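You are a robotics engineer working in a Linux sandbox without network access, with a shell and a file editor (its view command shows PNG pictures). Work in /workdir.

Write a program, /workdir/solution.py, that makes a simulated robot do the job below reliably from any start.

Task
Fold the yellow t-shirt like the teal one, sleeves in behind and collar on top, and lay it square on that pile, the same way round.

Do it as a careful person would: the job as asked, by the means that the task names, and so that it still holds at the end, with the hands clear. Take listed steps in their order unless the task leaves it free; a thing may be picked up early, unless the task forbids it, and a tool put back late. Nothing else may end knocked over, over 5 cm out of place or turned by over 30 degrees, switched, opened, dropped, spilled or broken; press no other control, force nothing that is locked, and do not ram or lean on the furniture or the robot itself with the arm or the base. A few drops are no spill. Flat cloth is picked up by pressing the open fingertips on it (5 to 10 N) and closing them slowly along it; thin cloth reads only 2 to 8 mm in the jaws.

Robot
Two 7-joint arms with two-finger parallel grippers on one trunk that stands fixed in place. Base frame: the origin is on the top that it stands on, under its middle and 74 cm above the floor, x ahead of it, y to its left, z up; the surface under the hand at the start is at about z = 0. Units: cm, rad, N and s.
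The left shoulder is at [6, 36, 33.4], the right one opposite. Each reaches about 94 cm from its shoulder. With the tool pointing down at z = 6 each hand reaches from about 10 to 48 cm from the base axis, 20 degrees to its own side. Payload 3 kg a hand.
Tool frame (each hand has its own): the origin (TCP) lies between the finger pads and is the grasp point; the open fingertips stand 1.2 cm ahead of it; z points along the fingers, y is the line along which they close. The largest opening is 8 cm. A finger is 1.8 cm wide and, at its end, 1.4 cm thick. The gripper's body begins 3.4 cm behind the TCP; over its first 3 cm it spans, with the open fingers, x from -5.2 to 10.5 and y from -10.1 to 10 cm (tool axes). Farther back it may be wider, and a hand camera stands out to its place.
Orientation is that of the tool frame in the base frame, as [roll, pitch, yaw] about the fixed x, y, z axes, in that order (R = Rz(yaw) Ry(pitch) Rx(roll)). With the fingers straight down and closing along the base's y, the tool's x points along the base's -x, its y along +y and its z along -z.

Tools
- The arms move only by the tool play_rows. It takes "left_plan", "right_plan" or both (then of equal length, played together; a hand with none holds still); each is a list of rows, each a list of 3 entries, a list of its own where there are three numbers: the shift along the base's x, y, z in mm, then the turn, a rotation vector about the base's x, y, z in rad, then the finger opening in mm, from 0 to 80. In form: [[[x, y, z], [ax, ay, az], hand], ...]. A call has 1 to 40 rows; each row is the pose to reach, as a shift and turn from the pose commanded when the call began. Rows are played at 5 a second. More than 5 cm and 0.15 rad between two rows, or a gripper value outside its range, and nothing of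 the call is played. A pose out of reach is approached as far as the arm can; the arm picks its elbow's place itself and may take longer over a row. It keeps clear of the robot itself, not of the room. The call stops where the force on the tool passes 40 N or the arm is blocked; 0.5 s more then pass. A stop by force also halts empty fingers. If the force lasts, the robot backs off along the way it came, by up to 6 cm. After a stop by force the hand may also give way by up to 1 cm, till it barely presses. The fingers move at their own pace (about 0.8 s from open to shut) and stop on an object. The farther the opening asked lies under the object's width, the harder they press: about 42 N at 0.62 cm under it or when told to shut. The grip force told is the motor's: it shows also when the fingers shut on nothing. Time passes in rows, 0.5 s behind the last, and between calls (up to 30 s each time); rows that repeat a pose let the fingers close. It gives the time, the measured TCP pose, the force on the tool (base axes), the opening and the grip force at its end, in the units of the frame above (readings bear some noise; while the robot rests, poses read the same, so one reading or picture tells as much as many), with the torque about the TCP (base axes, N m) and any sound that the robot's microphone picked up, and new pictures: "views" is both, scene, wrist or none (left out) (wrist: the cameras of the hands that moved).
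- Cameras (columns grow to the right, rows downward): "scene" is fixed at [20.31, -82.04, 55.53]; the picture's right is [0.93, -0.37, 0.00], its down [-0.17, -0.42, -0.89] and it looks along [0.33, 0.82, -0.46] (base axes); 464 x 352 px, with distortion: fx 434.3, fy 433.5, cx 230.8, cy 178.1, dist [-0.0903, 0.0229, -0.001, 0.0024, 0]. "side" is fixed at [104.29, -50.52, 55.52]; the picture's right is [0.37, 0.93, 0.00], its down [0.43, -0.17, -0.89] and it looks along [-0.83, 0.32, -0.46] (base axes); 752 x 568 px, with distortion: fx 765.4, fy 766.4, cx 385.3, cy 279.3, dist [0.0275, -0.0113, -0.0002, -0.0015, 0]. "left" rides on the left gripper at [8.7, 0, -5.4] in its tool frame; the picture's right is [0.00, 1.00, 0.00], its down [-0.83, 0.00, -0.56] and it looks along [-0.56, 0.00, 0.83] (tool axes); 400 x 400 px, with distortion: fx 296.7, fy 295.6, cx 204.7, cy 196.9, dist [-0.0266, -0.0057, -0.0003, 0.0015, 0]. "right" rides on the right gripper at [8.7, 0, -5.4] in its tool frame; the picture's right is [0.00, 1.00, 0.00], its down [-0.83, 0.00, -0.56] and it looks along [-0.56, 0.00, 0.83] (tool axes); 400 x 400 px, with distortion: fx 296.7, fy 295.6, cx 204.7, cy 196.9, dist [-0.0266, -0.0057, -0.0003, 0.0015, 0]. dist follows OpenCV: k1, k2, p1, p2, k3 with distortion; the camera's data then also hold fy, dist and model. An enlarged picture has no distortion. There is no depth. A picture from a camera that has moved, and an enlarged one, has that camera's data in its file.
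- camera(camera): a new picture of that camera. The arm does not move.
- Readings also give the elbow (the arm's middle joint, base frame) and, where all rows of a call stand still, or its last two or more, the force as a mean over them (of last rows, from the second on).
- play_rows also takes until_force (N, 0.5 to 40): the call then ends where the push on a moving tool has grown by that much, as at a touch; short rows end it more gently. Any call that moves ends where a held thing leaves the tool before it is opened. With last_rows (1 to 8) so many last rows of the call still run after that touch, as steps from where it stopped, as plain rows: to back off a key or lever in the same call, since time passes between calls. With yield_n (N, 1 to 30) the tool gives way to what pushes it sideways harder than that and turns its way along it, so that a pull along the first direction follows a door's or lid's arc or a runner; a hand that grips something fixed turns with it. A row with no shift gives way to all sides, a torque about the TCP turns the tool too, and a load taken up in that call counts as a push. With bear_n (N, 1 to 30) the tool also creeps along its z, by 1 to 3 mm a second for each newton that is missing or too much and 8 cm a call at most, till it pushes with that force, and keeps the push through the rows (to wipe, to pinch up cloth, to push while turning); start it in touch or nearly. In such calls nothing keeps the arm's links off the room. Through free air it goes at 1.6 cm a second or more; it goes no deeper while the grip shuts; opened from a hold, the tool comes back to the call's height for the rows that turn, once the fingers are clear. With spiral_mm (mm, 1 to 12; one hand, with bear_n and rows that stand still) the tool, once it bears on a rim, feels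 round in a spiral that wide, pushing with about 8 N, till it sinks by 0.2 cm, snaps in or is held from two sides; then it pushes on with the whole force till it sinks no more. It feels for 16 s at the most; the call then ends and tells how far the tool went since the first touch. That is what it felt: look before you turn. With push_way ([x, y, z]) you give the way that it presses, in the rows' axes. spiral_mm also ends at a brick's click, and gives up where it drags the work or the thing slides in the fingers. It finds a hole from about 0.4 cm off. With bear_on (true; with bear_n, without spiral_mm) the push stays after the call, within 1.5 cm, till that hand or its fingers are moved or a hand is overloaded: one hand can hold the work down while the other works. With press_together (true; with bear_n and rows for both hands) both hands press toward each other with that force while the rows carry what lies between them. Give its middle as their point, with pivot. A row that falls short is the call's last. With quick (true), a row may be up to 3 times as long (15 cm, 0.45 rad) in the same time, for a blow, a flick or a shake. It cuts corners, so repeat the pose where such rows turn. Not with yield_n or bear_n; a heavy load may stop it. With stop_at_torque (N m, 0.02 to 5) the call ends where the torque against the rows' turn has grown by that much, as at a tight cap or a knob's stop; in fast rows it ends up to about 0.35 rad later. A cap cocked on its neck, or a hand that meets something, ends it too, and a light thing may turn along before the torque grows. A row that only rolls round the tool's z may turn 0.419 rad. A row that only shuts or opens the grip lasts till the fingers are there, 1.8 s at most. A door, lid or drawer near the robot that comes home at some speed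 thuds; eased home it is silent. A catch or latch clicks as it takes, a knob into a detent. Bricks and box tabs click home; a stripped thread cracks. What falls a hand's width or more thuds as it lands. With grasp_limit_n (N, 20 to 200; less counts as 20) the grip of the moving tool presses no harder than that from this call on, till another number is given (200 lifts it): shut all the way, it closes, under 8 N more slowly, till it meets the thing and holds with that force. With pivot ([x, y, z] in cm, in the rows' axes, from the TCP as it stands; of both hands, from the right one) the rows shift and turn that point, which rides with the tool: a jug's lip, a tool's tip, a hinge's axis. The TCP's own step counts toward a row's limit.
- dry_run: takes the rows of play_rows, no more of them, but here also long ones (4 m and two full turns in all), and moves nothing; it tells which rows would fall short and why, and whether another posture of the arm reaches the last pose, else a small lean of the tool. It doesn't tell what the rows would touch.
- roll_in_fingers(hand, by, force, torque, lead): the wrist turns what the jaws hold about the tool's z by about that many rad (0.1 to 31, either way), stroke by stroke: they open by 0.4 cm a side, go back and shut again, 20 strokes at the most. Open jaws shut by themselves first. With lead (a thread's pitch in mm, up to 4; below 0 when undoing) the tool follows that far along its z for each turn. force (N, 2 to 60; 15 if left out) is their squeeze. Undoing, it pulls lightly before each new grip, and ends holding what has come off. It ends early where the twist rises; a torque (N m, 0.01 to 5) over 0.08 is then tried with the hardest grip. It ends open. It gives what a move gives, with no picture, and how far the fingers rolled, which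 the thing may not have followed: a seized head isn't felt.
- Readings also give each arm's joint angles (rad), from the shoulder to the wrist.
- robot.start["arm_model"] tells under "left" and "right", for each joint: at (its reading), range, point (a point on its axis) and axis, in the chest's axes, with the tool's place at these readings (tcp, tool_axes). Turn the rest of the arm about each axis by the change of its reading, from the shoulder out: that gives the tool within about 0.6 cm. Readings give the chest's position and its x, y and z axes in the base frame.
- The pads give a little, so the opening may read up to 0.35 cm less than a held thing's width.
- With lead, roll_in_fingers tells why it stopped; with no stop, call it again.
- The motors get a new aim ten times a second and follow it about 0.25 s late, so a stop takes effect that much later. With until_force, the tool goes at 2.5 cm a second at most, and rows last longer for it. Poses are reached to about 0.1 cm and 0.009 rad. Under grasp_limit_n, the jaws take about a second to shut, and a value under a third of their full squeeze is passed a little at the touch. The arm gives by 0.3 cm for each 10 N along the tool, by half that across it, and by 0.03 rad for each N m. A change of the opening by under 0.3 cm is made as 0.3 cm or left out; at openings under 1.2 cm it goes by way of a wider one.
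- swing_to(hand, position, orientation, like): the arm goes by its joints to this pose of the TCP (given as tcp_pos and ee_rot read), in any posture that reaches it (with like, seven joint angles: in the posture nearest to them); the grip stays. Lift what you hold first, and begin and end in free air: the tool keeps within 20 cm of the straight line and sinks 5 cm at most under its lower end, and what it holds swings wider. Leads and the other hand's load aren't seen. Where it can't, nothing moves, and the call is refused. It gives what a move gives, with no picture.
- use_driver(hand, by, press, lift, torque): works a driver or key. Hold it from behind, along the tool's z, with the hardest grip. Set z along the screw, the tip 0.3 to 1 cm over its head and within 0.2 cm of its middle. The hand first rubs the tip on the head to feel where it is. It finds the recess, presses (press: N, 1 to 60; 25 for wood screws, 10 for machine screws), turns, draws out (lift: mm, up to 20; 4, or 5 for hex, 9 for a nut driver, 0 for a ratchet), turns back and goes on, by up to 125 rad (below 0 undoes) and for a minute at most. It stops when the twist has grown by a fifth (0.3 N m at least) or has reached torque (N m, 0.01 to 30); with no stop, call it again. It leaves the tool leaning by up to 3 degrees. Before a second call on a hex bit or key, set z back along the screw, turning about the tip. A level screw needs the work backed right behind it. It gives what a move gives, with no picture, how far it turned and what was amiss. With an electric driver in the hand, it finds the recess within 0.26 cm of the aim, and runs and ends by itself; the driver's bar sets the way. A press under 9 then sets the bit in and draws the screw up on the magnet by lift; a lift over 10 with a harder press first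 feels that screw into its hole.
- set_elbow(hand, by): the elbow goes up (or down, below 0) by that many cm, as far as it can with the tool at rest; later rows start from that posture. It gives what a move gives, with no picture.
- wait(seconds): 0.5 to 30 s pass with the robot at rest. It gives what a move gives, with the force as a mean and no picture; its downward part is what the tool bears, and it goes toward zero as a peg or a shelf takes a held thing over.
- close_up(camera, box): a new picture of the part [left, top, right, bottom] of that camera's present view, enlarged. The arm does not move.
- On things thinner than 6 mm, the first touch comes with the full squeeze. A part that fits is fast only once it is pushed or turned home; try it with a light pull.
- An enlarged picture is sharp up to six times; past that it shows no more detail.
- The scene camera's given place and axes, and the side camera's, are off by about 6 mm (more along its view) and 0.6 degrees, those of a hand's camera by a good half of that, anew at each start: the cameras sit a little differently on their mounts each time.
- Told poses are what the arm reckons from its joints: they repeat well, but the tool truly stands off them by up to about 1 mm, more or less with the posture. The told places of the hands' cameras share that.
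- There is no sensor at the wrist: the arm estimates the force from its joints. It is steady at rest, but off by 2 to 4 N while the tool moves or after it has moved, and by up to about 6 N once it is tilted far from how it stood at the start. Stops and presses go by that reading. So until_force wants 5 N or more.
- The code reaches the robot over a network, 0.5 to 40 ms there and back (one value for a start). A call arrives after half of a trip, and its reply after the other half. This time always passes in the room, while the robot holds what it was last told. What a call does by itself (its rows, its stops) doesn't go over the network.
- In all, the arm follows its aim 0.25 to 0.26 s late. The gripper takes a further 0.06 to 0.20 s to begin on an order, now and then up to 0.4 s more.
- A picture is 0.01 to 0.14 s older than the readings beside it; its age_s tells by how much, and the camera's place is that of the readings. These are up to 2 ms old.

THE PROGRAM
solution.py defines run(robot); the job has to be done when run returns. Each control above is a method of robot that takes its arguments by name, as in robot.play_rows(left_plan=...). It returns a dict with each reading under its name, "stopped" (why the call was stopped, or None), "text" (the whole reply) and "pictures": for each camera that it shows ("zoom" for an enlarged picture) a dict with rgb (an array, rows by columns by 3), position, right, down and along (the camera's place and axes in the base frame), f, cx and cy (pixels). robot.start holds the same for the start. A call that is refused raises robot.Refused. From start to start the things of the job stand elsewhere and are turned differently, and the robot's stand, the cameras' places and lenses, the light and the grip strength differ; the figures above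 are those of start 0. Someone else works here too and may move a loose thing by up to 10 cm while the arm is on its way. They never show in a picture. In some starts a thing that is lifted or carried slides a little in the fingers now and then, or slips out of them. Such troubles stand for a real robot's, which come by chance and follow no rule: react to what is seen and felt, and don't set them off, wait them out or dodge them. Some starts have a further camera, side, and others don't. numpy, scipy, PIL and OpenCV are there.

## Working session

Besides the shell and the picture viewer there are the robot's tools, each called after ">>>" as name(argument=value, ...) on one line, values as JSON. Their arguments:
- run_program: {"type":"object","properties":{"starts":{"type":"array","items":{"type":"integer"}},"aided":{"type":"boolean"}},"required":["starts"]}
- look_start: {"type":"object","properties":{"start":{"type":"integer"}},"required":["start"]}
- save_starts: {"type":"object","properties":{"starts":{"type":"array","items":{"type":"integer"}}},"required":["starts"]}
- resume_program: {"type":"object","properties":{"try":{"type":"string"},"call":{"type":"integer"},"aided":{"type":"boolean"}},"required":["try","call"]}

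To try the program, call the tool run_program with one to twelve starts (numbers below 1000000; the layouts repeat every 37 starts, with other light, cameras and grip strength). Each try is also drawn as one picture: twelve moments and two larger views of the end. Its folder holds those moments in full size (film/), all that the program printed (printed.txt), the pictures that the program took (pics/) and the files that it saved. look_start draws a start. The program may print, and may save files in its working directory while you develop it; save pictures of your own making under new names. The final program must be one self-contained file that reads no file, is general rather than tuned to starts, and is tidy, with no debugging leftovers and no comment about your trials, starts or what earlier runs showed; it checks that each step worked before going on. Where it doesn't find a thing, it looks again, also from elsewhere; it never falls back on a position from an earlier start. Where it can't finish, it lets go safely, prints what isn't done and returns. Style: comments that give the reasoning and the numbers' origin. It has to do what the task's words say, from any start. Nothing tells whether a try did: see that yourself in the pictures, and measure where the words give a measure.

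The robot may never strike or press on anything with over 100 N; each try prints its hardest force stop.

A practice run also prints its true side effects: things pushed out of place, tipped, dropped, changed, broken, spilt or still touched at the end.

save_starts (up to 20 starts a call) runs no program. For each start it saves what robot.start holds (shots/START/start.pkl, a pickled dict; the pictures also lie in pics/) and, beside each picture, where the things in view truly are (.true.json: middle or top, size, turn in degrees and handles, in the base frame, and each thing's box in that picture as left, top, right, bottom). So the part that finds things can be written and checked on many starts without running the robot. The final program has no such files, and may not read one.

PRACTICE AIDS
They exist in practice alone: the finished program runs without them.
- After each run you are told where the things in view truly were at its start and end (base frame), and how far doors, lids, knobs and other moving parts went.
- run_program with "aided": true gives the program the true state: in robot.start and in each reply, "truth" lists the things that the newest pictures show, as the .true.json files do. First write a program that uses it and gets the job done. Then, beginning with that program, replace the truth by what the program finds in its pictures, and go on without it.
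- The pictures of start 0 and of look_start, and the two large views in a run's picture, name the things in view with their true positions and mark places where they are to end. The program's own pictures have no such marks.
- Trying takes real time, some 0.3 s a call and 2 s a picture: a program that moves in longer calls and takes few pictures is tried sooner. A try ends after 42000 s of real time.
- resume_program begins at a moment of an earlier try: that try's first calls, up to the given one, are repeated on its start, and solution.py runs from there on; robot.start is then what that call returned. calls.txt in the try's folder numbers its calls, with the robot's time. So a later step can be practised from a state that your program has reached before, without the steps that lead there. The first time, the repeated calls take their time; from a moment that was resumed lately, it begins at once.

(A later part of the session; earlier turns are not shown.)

```bash
cd /workdir && cat dev/g_job.py
```

```text
Option = collections.namedtuple('Option', 'grips pinches tracks site cost')


class Job(Worker):
    def __init__(self, robot):
        super().__init__(robot)
        self.stage, self.centre, self.heading, self.berth = 'open', None, 0.0, None
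        self.home = self.waiting = None
        self.known_sites, self.lays, self.tried = {}, [], collections.Counter()
        self.shakes, self.landings = [], 0

    def sites(self, kind, hand):
        if (kind, hand) not in self.known_sites:
            if kind == 'side':
                lays = side_lays(hand, self.room)
            elif kind in ('shoulders', 'hem'):
                lays = end_lays(hand, kind, {(h, site.frame.sign): site for h in HANDS for site in self.sites('side', h)[::-1]})
            else:
                lays = dict(cone=cone_lays, wide=wide_lays)[kind](hand)
            self.known_sites[kind, hand] = find_sites(self.room, lays, dict(cone=10, side=50).get(kind, 20))
            LOG('sites', kind, hand, [round(float(s.total), 1) for s in self.known_sites[kind, hand][:3]])
        return self.known_sites[kind, hand]

    def survey(self):
        for x, y, z in ((33, 24, 72), (24, 36, 70), (42, 24, 64)):
            self.swing({h: camera_pose(np.array([x, y * SIDE[h], z]), [x + 7, y * SIDE[h]]) for h in HANDS})
            pics = [self.picture(h) for h in HANDS]
            LOG.truth(LOG.last, 'SURVEY')
            if not self.room:
                for k, h in enumerate(HANDS):
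                    gains = colour_gains(pics[k], np.pad(patch(range(16), SIDE[h] * np.arange(9, 23)), ((0, 0), (0, 1))))
                    pics[k], self.gains[h] = balanced(pics[k], gains), gains * self.gains[h]
                LOG('gains', *self.gains.values())
                flaw, pile = min((find_pile([pic], (35, 28 * SIDE[h])) for h, pic in zip(HANDS, pics)), key=lambda f: f[0])
                if flaw > 0.6:
                    continue
                self.room, self.home, self.waiting = Room(*find_table(pics), pile), pile, pile
                LOG('room', flaw, self.room.edges, pile.origin, round(np.degrees(pile.angle)))
            shape = max((Shape(pics, (35, y), self.cloth_height) for y in (-20, 25)), key=lambda s: s.area)
            if shape.area > 100:
                self.centre = shape.points.mean(0)
                return shape
        raise Lost('the yellow shirt was not found' if self.room else 'the pile was not found')

    def make_room(self, shape):
        rated = []
        for room in waiting_rooms(self.room):
            if room is self.room or shape.inside(way_of(self.home, room.pile)).max() < 0:
                room.docks = find_docks(room, self.home)
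                cost = min([site.total for h in HANDS for site in find_sites(room, side_lays(h, room), 12)] + [99])
                LOG('waiting', self.home.local(room.pile.origin), cost)
                rated.append((cost + 0.4 * (room is not self.room), room))
                if cost < 2.5:
                    break
        room = min(rated, key=lambda r: r[0])[1]
        self.room.docks, self.waiting = room.docks, room.pile
        self.move_bare_pile(self.waiting)

    def cloth_height(self, xy):
        return self.room.height(xy) + dict(strip=1.0, packet=1.7, landed=1.5, home=1.5).get(self.stage, 0.5)

    def see_shirt(self):
        for _ in range(2):
            pics = (self.watch_pile if self.stage == 'home' else self.look)(self.centre)
            LOG.truth(LOG.last, 'LOOK ' + self.stage)
            if self.stage not in ('landed', 'home'):
                known = self.room.pile
                if self.see_pile(pics, known) and length(self.room.pile.origin - known.origin) > 3:
                    self.known_sites = {}
            shape = Shape(pics, self.centre, self.cloth_height)
            if shape.area < 100:
                return self.survey()
            before, self.centre = self.centre, shape.points.mean(0)
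            if length(self.centre - before) < 15:
                break
        LOG('area', round(shape.area), 'print', shape.printed)
        return shape

    def inset(self, usual):
        return usual + 0.4 * min(self.empty_pinches, 3)

    def carry_plan(self, grips, pinches, tracks, cost, note, twist_cost):
        tracks = carried(grips, tracks)
        cost += 0.3 * worry(self.room.off_robot(swept({h: track[1:5] for h, track in tracks.items()})).min())
        cost += 0.003 * length(tracks['left'][4] - tracks['left'][1])
        return Plan(self.room, facing(tracks), pinches, cost, note, twist_cost=twist_cost)

    def lay_plans(self, options):
        options = [o for o in options if direction(o.grips['left'] - o.grips['right'])[1] > -0.75
                   and min(self.room.footing(o.grips[h][:2]) for h in o.pinches) > 0.7]
        options.sort(key=lambda o: o.site.total + o.cost + min(reach_cost(o.grips) / 2, 5))
        return [self.carry_plan(grips, pinches, {h: self.room.over_pile(site.frame(track)) for h, track in tracks.items()}, site.cost + cost, site, 0.4)
                for grips, pinches, tracks, site, cost in options[:30]]

    def shake_out(self, shape, spot, heading, part):
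        plans = []
        for holder in self.holding or HANDS:
            sleeve_hand = OTHER[holder] if part == 'hem' else holder
            later = min([site.total for site in self.sites('wide', sleeve_hand)] + [20])
            for site in self.sites('cone', holder)[:6]:
                high, low = site.frame(site.lay.tracks[holder][:2])
                middle = [middle_yaw(holder, xy) for xy in (spot, high)]
                h0, h1 = middle + wrap(np.array([heading, site.frame.angle + np.pi]) - middle)
                track = [(*spot, h0), (*(spot + 0.15 * (high - spot))[:2], max(24, spot[2]), h0), (*(spot + high)[:2] / 2, 50, (h0 + h1) / 2),
                         (*high[:2], 55, h1), (*low, h1)]
                plans.append(Plan(self.room, {holder: track}, {} if self.holding else {holder: AT_TIP}, site.cost + 0.5 * later, (site.frame, sleeve_hand),
                                  (0,) if self.holding else TWISTS[:5] + (np.pi,)))
        stops, (frame, sleeve_hand) = self.take(shape, plans)
        self.stage, self.centre = 'open', frame([0, 15])
        self.shakes = [part] if self.lays else self.shakes + [part]
        self.lays, self.landings, self.tried = [], 0, collections.Counter()
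        self.move(*stops)

        holder, = self.holding
        held = self.arms.now(holder)[:3]
        shape = Shape(self.watch(OTHER[holder], frame([0, 6]), 40), frame([0, 6]), self.cloth_height)
        LOG.truth(LOG.last, 'WATCH cone')
        points = shape.grid.xy[shape.depth > self.inset(1.0)]
        points = points[(length(points - frame([0, 4])) < 20) & (self.room.footing(points) > 1)]
        if not len(points):
            raise Setback('the trailing tip is out of reach')
        grips = {holder: held, OTHER[holder]: self.room.spot(points[length(points - held[:2]).argmax()])}
        stops, site = self.take(shape, self.lay_plans(Option(grips, {OTHER[holder]: AT_SEAM}, site.lay.tracks, site, 0) for site in self.sites('wide', sleeve_hand)))
        LOG('WIDE', site.frame.origin, round(np.degrees(site.frame.angle)), site.frame.sign, 'sleeve hand', sleeve_hand, 'laycost', site.lay.cost)
        self.centre = site.frame([0, -15])
        self.carry_and_lay(stops, feel=2.0)

    def shoulder_grip(self, shape, top, x):
        return self.room.spot(top([x, np.clip(shape.extent(top, 1, [x], 1)[0], -5.5, -1) - self.inset(1.3)]))

    def lay_on_side(self, shape, tops, corners):
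        options = []
        for flaw, collar, hem in find_flat_sides(shape, corners) if shape.area > 1150 and shape.printed > 15 else ():
            grips = self.shoulder_grip(shape, collar, GRIP_LINE), self.room.spot(hem([GRIP_LINE + 0.6, -43 + self.inset(1.4)]))
            chord = length((grips[0] - grips[1])[:2])
            LOG('  side', collar.sign, 'flaw', flaw, 'chord', chord, 'inside', shape.inside(grips[0][:2]))
            if shape.inside(grips[0][:2]) > 0.8 and (flaw < 0.33 and abs(chord - 37.3) < 1.3 or 'hem' in self.lays):
                flaw += 0.25 * all(top.sign != collar.sign for _, top in tops)
                options += [Option(pair(hand, *grips), {hand: AT_SEAM, OTHER[hand]: AT_OPEN_HEM}, pair(hand, *side_tracks(site.lay.drag, chord + STRETCH)), site, 2 * flaw)
                            for hand in HANDS for site in self.sites('side', hand) if site.frame.sign != collar.sign]
        stops, site = self.take(shape, self.lay_plans(options))
        self.berth, self.centre, self.stage = site.frame, site.frame([-3, -20]), 'side'
        self.lays.append('side')
        LOG('SIDE berth', site.frame([0, -21.5]), round(np.degrees(site.frame.angle)), site.frame.sign, 'drag', site.lay.drag, 'last True')
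        self.carry_and_lay(stops)

    def end_options(self, kind, grips, span, up):
        for hand, flips in itertools.product(HANDS, (False, True)):
            for site in self.sites(kind, hand):
                yield Option(pair(hand, *grips[::-1 if flips else 1]), dict.fromkeys(HANDS, AT_SEAM),
                             pair(hand, *end_tracks(kind, (span + STRETCH) / 2, site.lay.drag)), site, 3 * (up == flips))

    def lay_by_end(self, shape, kind, options, feel):
        stops, site = self.take(shape, self.lay_plans(options))
        self.centre = site.frame([0, -21])
        self.lays.append(kind)
        LOG('END LAY', kind, self.centre, round(np.degrees(site.frame.angle)), 'drag', site.lay.drag)
        self.carry_and_lay(stops, feel)

    def lay_by_hem(self, shape, tops, corners):
        options, up = [], shape.printed > 15
        for a, b in itertools.permutations(corners, 2) if self.lays[-1:] != ['hem'] or not up else ():
            frame = Frame(b.apex, bearing(a.apex - b.apex) + np.pi / 2)
            if 27.5 < length(a.apex - b.apex) < 35 and all(frame.axes[1] @ sum(c.edges) > 0.7 and abs(c.edges @ frame.axes[0]).max() > 0.92 for c in (a, b)):
                grips = [self.room.spot(c.apex + self.inset(1.3) * sum(c.edges)) for c in (a, b)]
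                options += self.end_options('hem', grips, 2 * (HALF_OUTLINE[10, 0] - self.inset(1.3)), up)
        self.lay_by_end(shape, 'hem', options, 0.8)

    def lay_by_shoulders(self, shape, tops, corners):
        options = []
        for _, top in tops[:1] if self.lays[-1:] != ['shoulders'] else ():
            top = Frame(top.origin, top.angle)
            xs = np.arange(11, 7, -0.5)
            seam = np.interp(xs, *HALF_OUTLINE[:8].T)
            flat = [xs[(shape.inside(top(np.c_[way * (xs + 1), seam - 1.8])) > 0.3) & (shape.extent(top, 1, way * xs, 1) < seam + 2.5)] * way for way in (1, -1)]
            LOG('  shoulders', [x[:1] for x in flat], 'up', face_up(shape, top))
            if all(len(x) for x in flat):
                grips = [self.shoulder_grip(shape, top, x[0]) for x in flat]
                options += self.end_options('shoulders', grips, length((grips[0] - grips[1])[:2]), face_up(shape, top))
        self.lay_by_end(shape, 'shoulders', options, 0)

    def open_out(self, shape):
        tops = find_tops(shape)
        corners = [c for c in shape.corners() if c.flaw < 0.8 and shape.area > 480 and all(length(c.apex - top(CUFF)) > 11 for _, top in tops)]
        LOG('tops', [(round(f, 2), t.sign) for f, t in tops], 'corners', [(round(float(c.flaw), 2), c.apex.round(1).tolist()) for c in shape.corners()[:4]])
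        for lay in (self.lay_on_side, self.lay_by_hem, self.lay_by_shoulders) if len(self.lays) < 4 and 'side' not in self.lays else ():
            attempt = lay.__name__, len(self.lays)
            if self.tried[attempt] < 3:
                self.tried[attempt] += 1
                try:
                    return lay(shape, tops, corners)
                except NoWay as why:
                    LOG('NoWay', lay.__name__, why)
        lobes = shape.lobes()
        if not self.shakes:
            lobes = sorted((lobe for lobe in lobes[1:] if lobe[0] > 0.8 * lobes[1][0]), key=lambda lobe: length(lobe[1] - lobes[0][1])) + lobes
        grips = [(top(CUFF), bearing(top([0, -25]) - top(CUFF)), 'cuff') for flaw, top in tops if flaw < 0.37]
        grips += [(c.apex + self.inset(1.3) * sum(c.edges), bearing(sum(c.edges)), 'hem') for c in corners]
        grips += [(spot + self.inset(0) * unit(heading), heading, f'lobe {k}') for k, (_, spot, heading) in enumerate(lobes)]
        grips = [grip for grip in grips if self.room.footing(grip[0]) > 1.2]
        grips.sort(key=lambda grip: self.shakes[1:][-3:].count(grip[2]))
        skip = self.tried['shake'] // 2 % max(len(grips), 1)
        self.tried['shake'] += 1
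        for spot, heading, part in (grips[skip:] + grips[:skip])[:4]:
            try:
                LOG('CONE', spot, part, part == 'hem')
                return self.shake_out(shape, self.room.spot(spot), heading, part)
            except NoWay:
                if self.holding:
                    raise
        raise Setback('no part of the shirt is in reach')

    def fold(self, shape, tracks, pinch, speed):
        stops, _ = self.take(shape, [Plan(self.room, facing(pair(hand, *tracks)), dict.fromkeys(HANDS, pinch), twist_cost=0.3) for hand in HANDS])
        self.move(*at_speed(stops, speed))
        self.release(HANDS)

    def fold_far_side(self, shape):
        far = [top for flaw, top in find_tops(shape) if top.sign != self.berth.sign and flaw < 0.45]
        if not far or face_up(shape, far[0]):
            return False
        flaw, frame = fit(shape, FLAT_SIDE, far[0])
        near = -shape.extent(frame, 0, np.arange(-39, -5, 3), -1)
        bottom = shape.extent(frame, 1, np.arange(-6, 14, 3), -1)
        cuff = shape.tip(far[0](CUFF), frame.axes[0] + 0.25 * frame.axes[1], 3.5, self.room, self.inset(0.9))
        hem = shape.tip(frame(HEM_CORNER), frame.axes[0] - frame.axes[1], 6, self.room, self.inset(1.0))
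        side = shape.extent(frame, 0, np.arange(-39, -20, 3), 1)
        worst = max(abs(near - FOLD).max(), abs(bottom + 43.3).max(), abs(side - 16.5).max())
        LOG('half-laid flaw', flaw, 'worst', worst, 'near', near.round(1), 'bottom', bottom.round(1), 'far', side.round(1))
        if cuff is None or hem is None or worst > 1.7:
            return False
        tracks = []
        for spot, edge, end_z in ((cuff, near[-4:].mean(), 3.5), (hem, near[:4].mean(), 3.0)):
            (x, y), z = frame.local(spot), self.room.spot(spot)[2]
            fold = FOLD + 0.7 + 0.6 * (FOLD - edge)
            tracks.append(frame(arc((x, y), (2 * fold - x - 0.5 * (z - 1.5), y), z, end_z)))
        self.fold(shape, tracks, AT_SEAM, 14)
        self.stage, self.centre, self.heading = 'strip', frame([0, -21]), frame.angle
        return True

    def fold_in_half(self, shape):
        frame = squared(shape, self.heading)
        frame = Frame(frame([0, shape.extent(frame, 1, [0], 1)[0] + 1.3]), frame.angle)
        flaw, collar = fit(shape, COLLAR, frame)
        edges = np.array([way * shape.extent(frame, 0, np.arange(-40, -5, 3), way) for way in (1, -1)])
        bottom = shape.extent(frame, 1, (1, -1) * (edges[:, 0] - 1.8), -1)
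        LOG('strip collar', flaw, frame.local(collar.origin), wrap(collar.angle - frame.angle), 'edges', edges.round(1), 'bottom', bottom)
        if flaw > 0.4 or abs(frame.local(collar.origin)[0]) > 2 or abs(edges - FOLD).max() > 2.5 or abs(bottom + 43).max() > 4:
            return False
        tracks = []
        for way, edge, y in zip((1, -1), edges[:, 0], bottom + self.inset(1.1)):
            track = arc((way * (edge - self.inset(0.8)), y), (way * (edges[:, 0].mean() - 0.8), -50.3 - y), 1.5, 4.2)
            tracks.append(frame(track + np.outer([0, 1, 1, 1, 0.6], [way * SPREAD, 0, 0])))
        self.fold(shape, tracks, AT_STRIP, 16)
        self.stage, self.centre = 'packet', frame([0, -11])
        return True

    def measure_packet(self, shape):
        frame = squared(shape, self.heading)
        local = frame.local(shape.outline)
        size = np.ptp(local, axis=0)
        frame = Frame(frame([0, local[:, 1].min() + size[1] / 2]), frame.angle)
        ys = np.linspace(2.5 - size[1] / 2, size[1] / 2 - 4.5, 7)
        LOG('packet size', size, 'right', shape.extent(frame, 0, ys, 1).round(1), 'left', shape.extent(frame, 0, ys, -1).round(1),
            'fold', shape.extent(frame, 1, np.arange(-7.5, 8, 2.5), -1).round(1), 'top', shape.extent(frame, 1, np.arange(-7.5, 8, 2.5), 1).round(1))
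        return frame, size

    def land(self, shape, frame, size, flips):
        y = shape.extent(frame, 1, [-6.5, 6.5], -1).mean() + self.inset(1.3)
        ways = np.array([1, -1] if flips else [-1, 1])
        xs = np.array([shape.extent(frame, 0, [y + 1], way)[0] - way * self.inset(1.0) for way in ways])
        grips = pair(corner_hand(self.room), *(self.room.spot(frame([x, y])) for x in xs))
        tracks = landing(self.room, (xs + ways * SPREAD / 2) * ways * [-1, 1], size[1] / 2 - y - (0 if flips else 2))
        stops, _ = self.take(shape, [self.carry_plan(grips, dict.fromkeys(HANDS, AT_PACKET), tracks, 0, None, 0.5)])
        LOG('TRANSFER flips', flips)
        self.stage, self.centre, self.heading = 'landed', self.room.pile.origin, self.room.pile.angle
        self.landings += 1
        self.carry_and_lay(stops, speeds=(17, 14, 10), wipe=-3 * VARIANT['peel'] * self.room.pile.axes[1])

    def transfer(self, shape):
        frame, size = self.measure_packet(shape)
        if abs(size - 2 * PILE_HALF).max() > 3.5:
            return False
        dock = self.room.docks[docking_costs(self.room, shape.outline).argmin()][1]
        if not self.tried['docking'] and length(self.room.pile.origin - dock.origin) > 3.5:
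            self.tried['docking'] += 1
            self.move_bare_pile(dock)
        else:
            self.land(shape, frame, size, flips=True)
        return True

    def misplacement(self, shape):
        frame, size = self.measure_packet(shape)
        both = Shape(shape.pics, frame.origin, PILE_TOP + 0.5, lambda rgb: is_teal(rgb) | is_shirt(rgb))
        pile = Frame(frame.origin, self.room.pile.angle)
        own, whole = (np.percentile(pile.local(s.outline), (2, 98), axis=0) for s in (shape, both))
        pile = Frame(pile(whole.sum(0) - own.mean(0)), pile.angle)
        off = abs(np.percentile(pile.local(shape.outline), (1, 99), axis=0) - [-PILE_HALF, PILE_HALF]).max()
        ys = np.linspace(2.5 - size[1] / 2, size[1] / 2 - 3, 9)
        sides = np.array([way * shape.extent(frame, 0, ys, way) for way in (1, -1)])
        jut = (sides.max(1) - np.median(sides, 1)).max()
        LOG('LANDED pile shift', self.room.pile.local(pile.origin), 'offset', pile.local(frame.origin), 'turn', np.degrees(wrap(frame.angle - pile.angle)), 'off', off, 'jut', jut)
        self.room.pile = pile
        return frame, size, max(off / 2.5, jut / 1.5, abs(size - 2 * PILE_HALF).max() / 2.5)

    def check_landing(self, shape):
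        frame, size, fault = self.misplacement(shape)
        if fault > 3 or not face_up(shape, Frame(frame([0, size[1] / 2]), frame.angle)):
            return False
        if fault < 0.85 + 0.05 * self.landings:
            self.stage = 'home'
            return self.bring_home(shape)
        if self.landings >= 3:
            return False
        self.land(shape, frame, size, flips=False)
        return True

    def bring_home(self, shape):
        if self.tried['push']:
            self.fault = self.misplacement(shape)[2]
        if length(self.room.pile.origin - self.home.origin) < 2.5:
            self.stage = 'done'
        else:
            self.tried['push'] += 1
            self.push_pile(self.home, loaded=True)
            self.centre = self.room.pile.origin
        return True

    def recover(self):
        self.holding = {h for h in self.holding if self.arms.width(h) > 0.08}
        high = [h for h in self.holding if self.arms.now(h)[2] > 16]
        keeper = max(high, key=lambda h: self.room.free(self.arms.now(h)[:2]), default=None)
        self.release([h for h in HANDS if h != keeper and (self.arms.grip[h] < 50 or self.arms.now(h)[2] < 12)])
        if keeper:
            now = self.arms.now(keeper)
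            self.shake_out(None, now[:3], now[3], 'held')

    def step(self, shape):
        steps = dict(side=self.fold_far_side, strip=self.fold_in_half, packet=self.transfer, landed=self.check_landing, home=self.bring_home)
        if self.stage != 'open':
            self.tried[self.stage, len(self.lays)] += 1
            if self.tried[self.stage, len(self.lays)] < 7 and steps[self.stage](shape):
                return
        if self.stage == 'home' or self.arms.reading['time_s'] > TIME['open']:
            raise Lost('out of tries')
        self.stage = 'open'
        if length(self.room.pile.origin - self.waiting.origin) > 9 and self.tried['clearing'] < 2:
            self.tried['clearing'] += 1
            return self.push_pile(self.waiting, loaded=True)
        self.open_out(shape)

    def run(self):
        shape, setbacks = self.survey(), 0
        while self.stage != 'done' and self.arms.reading['time_s'] < TIME.get(self.stage, 999) and setbacks < 12:
            try:
                if shape is None:
                    self.recover()
                elif not self.room.docks:
                    self.make_room(shape)
                    if self.waiting is self.home:
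                        continue
                else:
                    self.step(shape)
                shape = self.stage == 'done' or self.see_shirt()
            except Setback as why:
                LOG('SETBACK', why)
                setbacks, shape = setbacks + 1, None
        LOG('END', self.stage)
        self.release(list(self.holding))
```

```bash
cd /workdir; cat tmp/ed.py; cat dev/air.py; cat tmp/mock.py
```

```text
import sys
def rep(f,*pairs):
    p=f'/workdir/dev/{f}.py'; s=open(p).read()
    for a,b in zip(pairs[::2],pairs[1::2]):
        assert s.count(a)==1,(f,s.count(a),a[:80])
        s=s.replace(a,b)
    open(p,'w').write(s)
def between(f,a,b,new):
    p=f'/workdir/dev/{f}.py'; s=open(p).read()
    assert s.count(a)==1,(f,s.count(a),a[:80])
    i=s.index(a); j=s.index(b,i+1) if b else len(s)
    open(p,'w').write(s[:i]+new+s[j:])


# ---- practice only: a virtual shirt, to test the arms' motions without waking the cloth ----
import sys
def _stack():
    fr=sys._getframe(1); names={}
    while fr: names.setdefault(fr.f_code.co_name,fr.f_locals); fr=fr.f_back
    return names
class Virtual:
    poly=None; red=None; n=0; job=None
def _pic(arms,h):
    p=arms.now(h); M=attitude(p).as_matrix(); room=Virtual.job.room
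    c=dict(position=p[:3]+M@[8.7,0,-5.4],right=M@[0,1,0],down=M@[-.829,0,-.56],along=M@[-.56,0,.829],f=296.7,cx=200,cy=200)
    v,u=np.indices((400,400)); d=c['along']+((u-c['cx'])/c['f'])[...,None]*c['right']+((v-c['cy'])/c['f'])[...,None]*c['down']
    im=np.zeros((400,400,3),np.uint8); im[:]=(90,120,95)
    def fill(poly,z,col,where=None):
        Q=(c['position']+d*((z-c['position'][2])/np.minimum(d[...,2:],-1e-3)))[...,:2]
        m=np.zeros((1000,1000),np.uint8); cv2.fillPoly(m,[np.int32(np.round((np.array(poly)+90)*5*8))],1,shift=3)
        q=((Q+90)*5).astype(np.float32); hit=cv2.remap(m,q[...,0],q[...,1],cv2.INTER_NEAREST)>0
        if where: hit&=where(Q)
        im[hit]=col
    fill(room.pile(PILE_OUTLINE),3.8,(40,120,125))
    for poly,col in ((Virtual.poly,(190,160,50)),(Virtual.red,(200,40,30))):
        if poly is not None:
            fill(poly,0.6,col,lambda Q:room.off_pile(Q)>-0.5); fill(poly,4.7,col,lambda Q:room.off_pile(Q)<1)
    return dict(c,rgb=im)
_picture,_release,_width,_survey=Arms.picture,Worker.release,Arms.width,Job.survey
def picture(self,camera):
    if Virtual.poly is None: return _picture(self,camera)
    LOG.last={}; names=_stack()
    if 'shake_out' in names and 'watch' in names:
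        Virtual.poly,Virtual.red=names['shake_out']['frame']([(-5,0),(5,2),(4,30),(-4,30)]),None
    return _pic(self,camera)
def release(self,hands,wipe=(0,0)):
    _release(self,hands,wipe); names=_stack(); H=HALF_OUTLINE; V=Virtual
    if 'recover' in names or V.poly is None: return
    red=[(-3,-12),(3,-12),(3,-18),(-3,-18)]; V.red=None
    if 'shake_out' in names:
        site=names['shake_out']['site']; f=site.frame; V.n+=1; short=site.lay.pinches[0,1]+12.9; V.up=START%2==0
        if START%3==0 and V.n==1: V.poly=f([(-16,-30+short),(16,-30+short),(16,-14),(23,1),(-23,1),(-16,-14)])
        else:
            pts=np.r_[H[6:0:-1],H[:10]*[-1,1]]-[4,-27]; pts=np.c_[pts@[0.785,0.62],short-pts@[-0.62,0.785]]
            V.poly=f(np.r_[[(24.5,1),(24.5,-3)],pts[1:],[(-24.5,-1),(-24.5,1)]])
            if V.up: V.red=f([(3,-10),(7,-10),(7,-6),(3,-6)])
    elif 'lay_by_end' in names:
        l=names['lay_by_end']; F=l['site'].frame; V.up=True; V.poly=F(mirrored(H))
        if V.up: V.red=F(red)
    elif 'lay_on_side' in names:
        F=self.berth; V.poly=F(np.r_[H*[-1,1],[(9.1,-43),(9.1,-2.2)],H[4::-1]]); V.up=False
        if V.up: V.red=F(red)
    elif 'fold_far_side' in names:
        V.poly=names['fold_far_side']['frame'](mirrored(np.r_[H[:5],[(9.1,-2.2),(9.1,-43)]]))
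    elif 'fold_in_half' in names:
        f=names['fold_in_half']['frame']; V.poly=Frame(f([0,-11.3]),f.angle)(PILE_OUTLINE)
    elif 'land' in names: V.poly=self.room.pile(PILE_OUTLINE); V.red=self.room.pile(np.array(red)+[0,12])
def survey(self):
    if Virtual.poly is not None: return Shape(self.look(self.centre),self.centre,0.5)
    shape=_survey(self); Virtual.job=self
    if hasattr(self.arms.robot,'mock'): Virtual.poly=shape.outline; return shape
    c=shape.points.mean(0); h=min(HANDS,key=lambda h:length(c-BASE[h])); room=self.room
    self.swing({OTHER[h]:PARKED[OTHER[h]][0]}); yaw=middle_yaw(h,c)
    self.arms.swing(h,pose(c,20,yaw)); self.arms.move({h:pose(c,6,yaw,grip=80)},{h:pose(c,2.5,yaw,grip=80),'speed':8},{h:pose(c,2.5,yaw)})
    k=np.argmin(room.edges-c@room.ways.T+100*((room.ways@(c-BASE[h]))<0)+100*(room.ways@(room.pile.origin-c)>15)); out=c+room.ways[k]*(room.edges[k]-c@room.ways[k]+20)
    self.arms.move({h:pose(c,30,yaw)},{h:pose(out,30,yaw)},{h:pose(out,30,yaw,grip=80)}); self.arms.reading=self.arms.robot.wait(seconds=1)
    LOG('DROPPED'); Virtual.poly=shape.outline
    return shape
_push=Worker.push_pile
def push_pile(self,goal,loaded):
    _push(self,goal,loaded)
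    if loaded: Virtual.poly=self.room.pile(PILE_OUTLINE); Virtual.red=None
Worker.push_pile=push_pile
Arms.picture,Worker.release,Job.survey=picture,release,survey
Arms.width=lambda self,h:max(_width(self,h),0.3)
Shape.change=lambda *a:0
Log.shot=lambda *a:None
import sys,os,pickle,time,numpy as np,cv2
from scipy.spatial.transform import Rotation as R
sys.path.insert(0,'/workdir')
L=pickle.load(open('/workdir/tmp/layouts.pkl','rb')); L[25].update(ways=L[26]['ways'],edges=L[26]['edges'])
class Refused(Exception): pass
class Mock:
    Refused=Refused; mock=True
    def __init__(s,n,sol):
        s.sol=sol; d=pickle.load(open(f'/workdir/shots/{n%37}/start.pkl','rb')); s.l=L[n%37]; s.t=0
        s.e=s.l['edges'].copy()
        if n%37==21: s.e[2]=5
        elif s.l['pile'][1]<0: s.e[1]=120-s.e[3]
        else: s.e[2]=120-s.e[0]
        s.p={h:np.array(d[h+'_tcp_pos']) for h in('left','right')}; s.r={h:R.from_euler('xyz',d[h+'_ee_rot']) for h in s.p}; s.w={h:8.0 for h in s.p}
        s.poly=np.array(s.l['heap']['corners'])[:,:2]; s.start=d
    def pic(s,h):
        M=s.r[h].as_matrix(); c=dict(position=s.p[h]+M@[8.7,0,-5.4],right=M@[0,1,0],down=M@[-.829,0,-.56],along=M@[-.56,0,.829],f=296.7,cx=200,cy=200)
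        v,u=np.indices((400,400)); d=c['along']+((u-c['cx'])/c['f'])[...,None]*c['right']+((v-c['cy'])/c['f'])[...,None]*c['down']
        P=(c['position']+d*(-c['position'][2]/np.minimum(d[...,2:],-1e-3)))[...,:2]
        im=np.zeros((400,400,3),np.uint8); im[:]=(120,100,80); im[(P@s.l['ways'].T<s.e).all(-1)]=(90,120,95)
        def fill(poly,z,col):
            Q=(c['position']+d*((z-c['position'][2])/np.minimum(d[...,2:],-1e-3)))[...,:2]
            m=np.zeros((1600,1600),np.uint8); cv2.fillPoly(m,[np.int32(np.round((np.array(poly)+80)*10))],1)
            q=((Q+80)*10).astype(np.float32); im[cv2.remap(m,q[...,0],q[...,1],cv2.INTER_NEAREST)>0]=col
        fill(s.sol.Frame(s.l['pile'],s.l['collar'])(s.sol.PILE_OUTLINE),4,(40,120,125)); fill(s.poly,0.3,(190,160,50))
        return dict(c,rgb=im)
    def reply(s,cams=()):
        o=dict(time_s=s.t,stopped=None,text='',pictures={h:s.pic(h) for h in cams})
        for h in s.p: o.update({h+'_tcp_pos':s.p[h].round(2).tolist(),h+'_ee_rot':s.r[h].as_euler('xyz').tolist(),h+'_width':s.w[h],h+'_force':[0,0,0],h+'_elbow':[0,0,0]})
        return o
    def dry_run(s,**k):
        assert all(len(v)<=40 for v in k.values()); return dict(text='every row is in reach')
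    def camera(s,camera): return s.reply([camera])
    def wait(s,seconds): s.t+=seconds; return s.reply()
    def swing_to(s,hand,position,orientation,like): s.p[hand]=np.array(position); s.r[hand]=R.from_euler('xyz',orientation); s.t+=2; return s.reply()
    def play_rows(s,views=None,**k):
        hs=[h for h in s.p if h+'_plan' in k]
        for h in hs:
            rows=k[h+'_plan']; assert 1<=len(rows)<=40
            last=(np.zeros(3),R.identity())
            for a,b,g in rows:
                a=np.array(a)/10; b=R.from_rotvec(b); assert 0<=g<=80
                assert np.linalg.norm(a-last[0])<=5 and (b*last[1].inv()).magnitude()<=0.15,('row',a-last[0],(b*last[1].inv()).magnitude())
                last=(a,b)
            s.p[h]=s.p[h]+a; s.r[h]=b*s.r[h]; s.w[h]=max(g/10,0.4)
            if 'bear_n' in k: s.p[h][2]-=0.3
        s.t+=len(rows)*0.2+0.5+(2.5 if 'bear_n' in k else 0)
        return s.reply(hs if views in('wrist','both') else ())
def go(n):
    d=f'/workdir/tmp/mock/x_start{n}'; os.makedirs(d,exist_ok=True); os.chdir(d)
    if os.path.exists('log.txt'): os.remove('log.txt')
    sys.modules.pop('solution',None); import solution
    m=Mock(n,solution); t=time.time(); solution.run(m); print(n,'sim',round(m.t),'cpu',round(time.time()-t,1))
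if __name__=='__main__':
    for n in sys.argv[1:]: go(int(n))
```

```bash
cd /workdir && ls runs | tail -30; cat tmp/stagegrid.py; python tmp/stagegrid.py 260 runs/027_start47 runs/027_start51 runs/027_start67 runs/027_start56 runs/027_start41
```

```text
024_start46
024_start48
024_start49
024_start52
024_start63
024_start67
027_start41
027_start43
027_start47
027_start50
027_start51
027_start54
027_start55
027_start56
027_start57
027_start59
027_start60
027_start67
028_start41
028_start43
028_start47
028_start50
028_start51
028_start54
028_start55
028_start56
028_start57
028_start59
028_start60
028_start67
import sys,numpy as np,cv2
sys.path.insert(0,'/workdir/tmp')
from watch import *
# one row per run: last 'side' before first strip, first strip, first packet, first landed
n=int(sys.argv[1]); rows=[]
for d in sys.argv[2:]:
    es=entries(d,'LOOK'); tags=[e[0].split()[-1] for e in es]; row=[]
    for tag,half,z in (('side',27,0.5),('strip',27,1),('packet',17,1.7),('landed',17,6)):
        k=None
        if tag=='side' and 'strip' in tags: k=tags.index('strip')-1
        elif tag in tags: k=tags.index(tag)
        if k is None: row.append(np.zeros((n,n,3),np.uint8)); continue
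        a=load(d,es[k][1])[0]
        g=Grid((35,-5),60,0.5); m=largest(g.sample(a,is_yellow(a['rgb']),z)>0.5); p=g.xy[m]; c=(p.max(0)+p.min(0))/2
        im=view(a,c,half,n,z); cv2.putText(im,d.split('_start')[1]+' '+es[k][1]+' '+tag,(4,14),0,0.5,(255,255,255))
        for name,q in zip(('H2','H1','S1','S2','N'),es[k][2] or []):
            u,v=int((half-(q[1]-c[1]))*n/2/half),int((half-(q[0]-c[0]))*n/2/half)
            cv2.circle(im,(u,v),2,(255,0,255),-1); cv2.putText(im,name,(u+3,v-3),0,0.35,(255,0,255))
        row.append(im)
    rows.append(np.vstack(row))
cv2.imwrite('/workdir/tmp/a.png',np.hstack(rows)[:,:,::-1])
```

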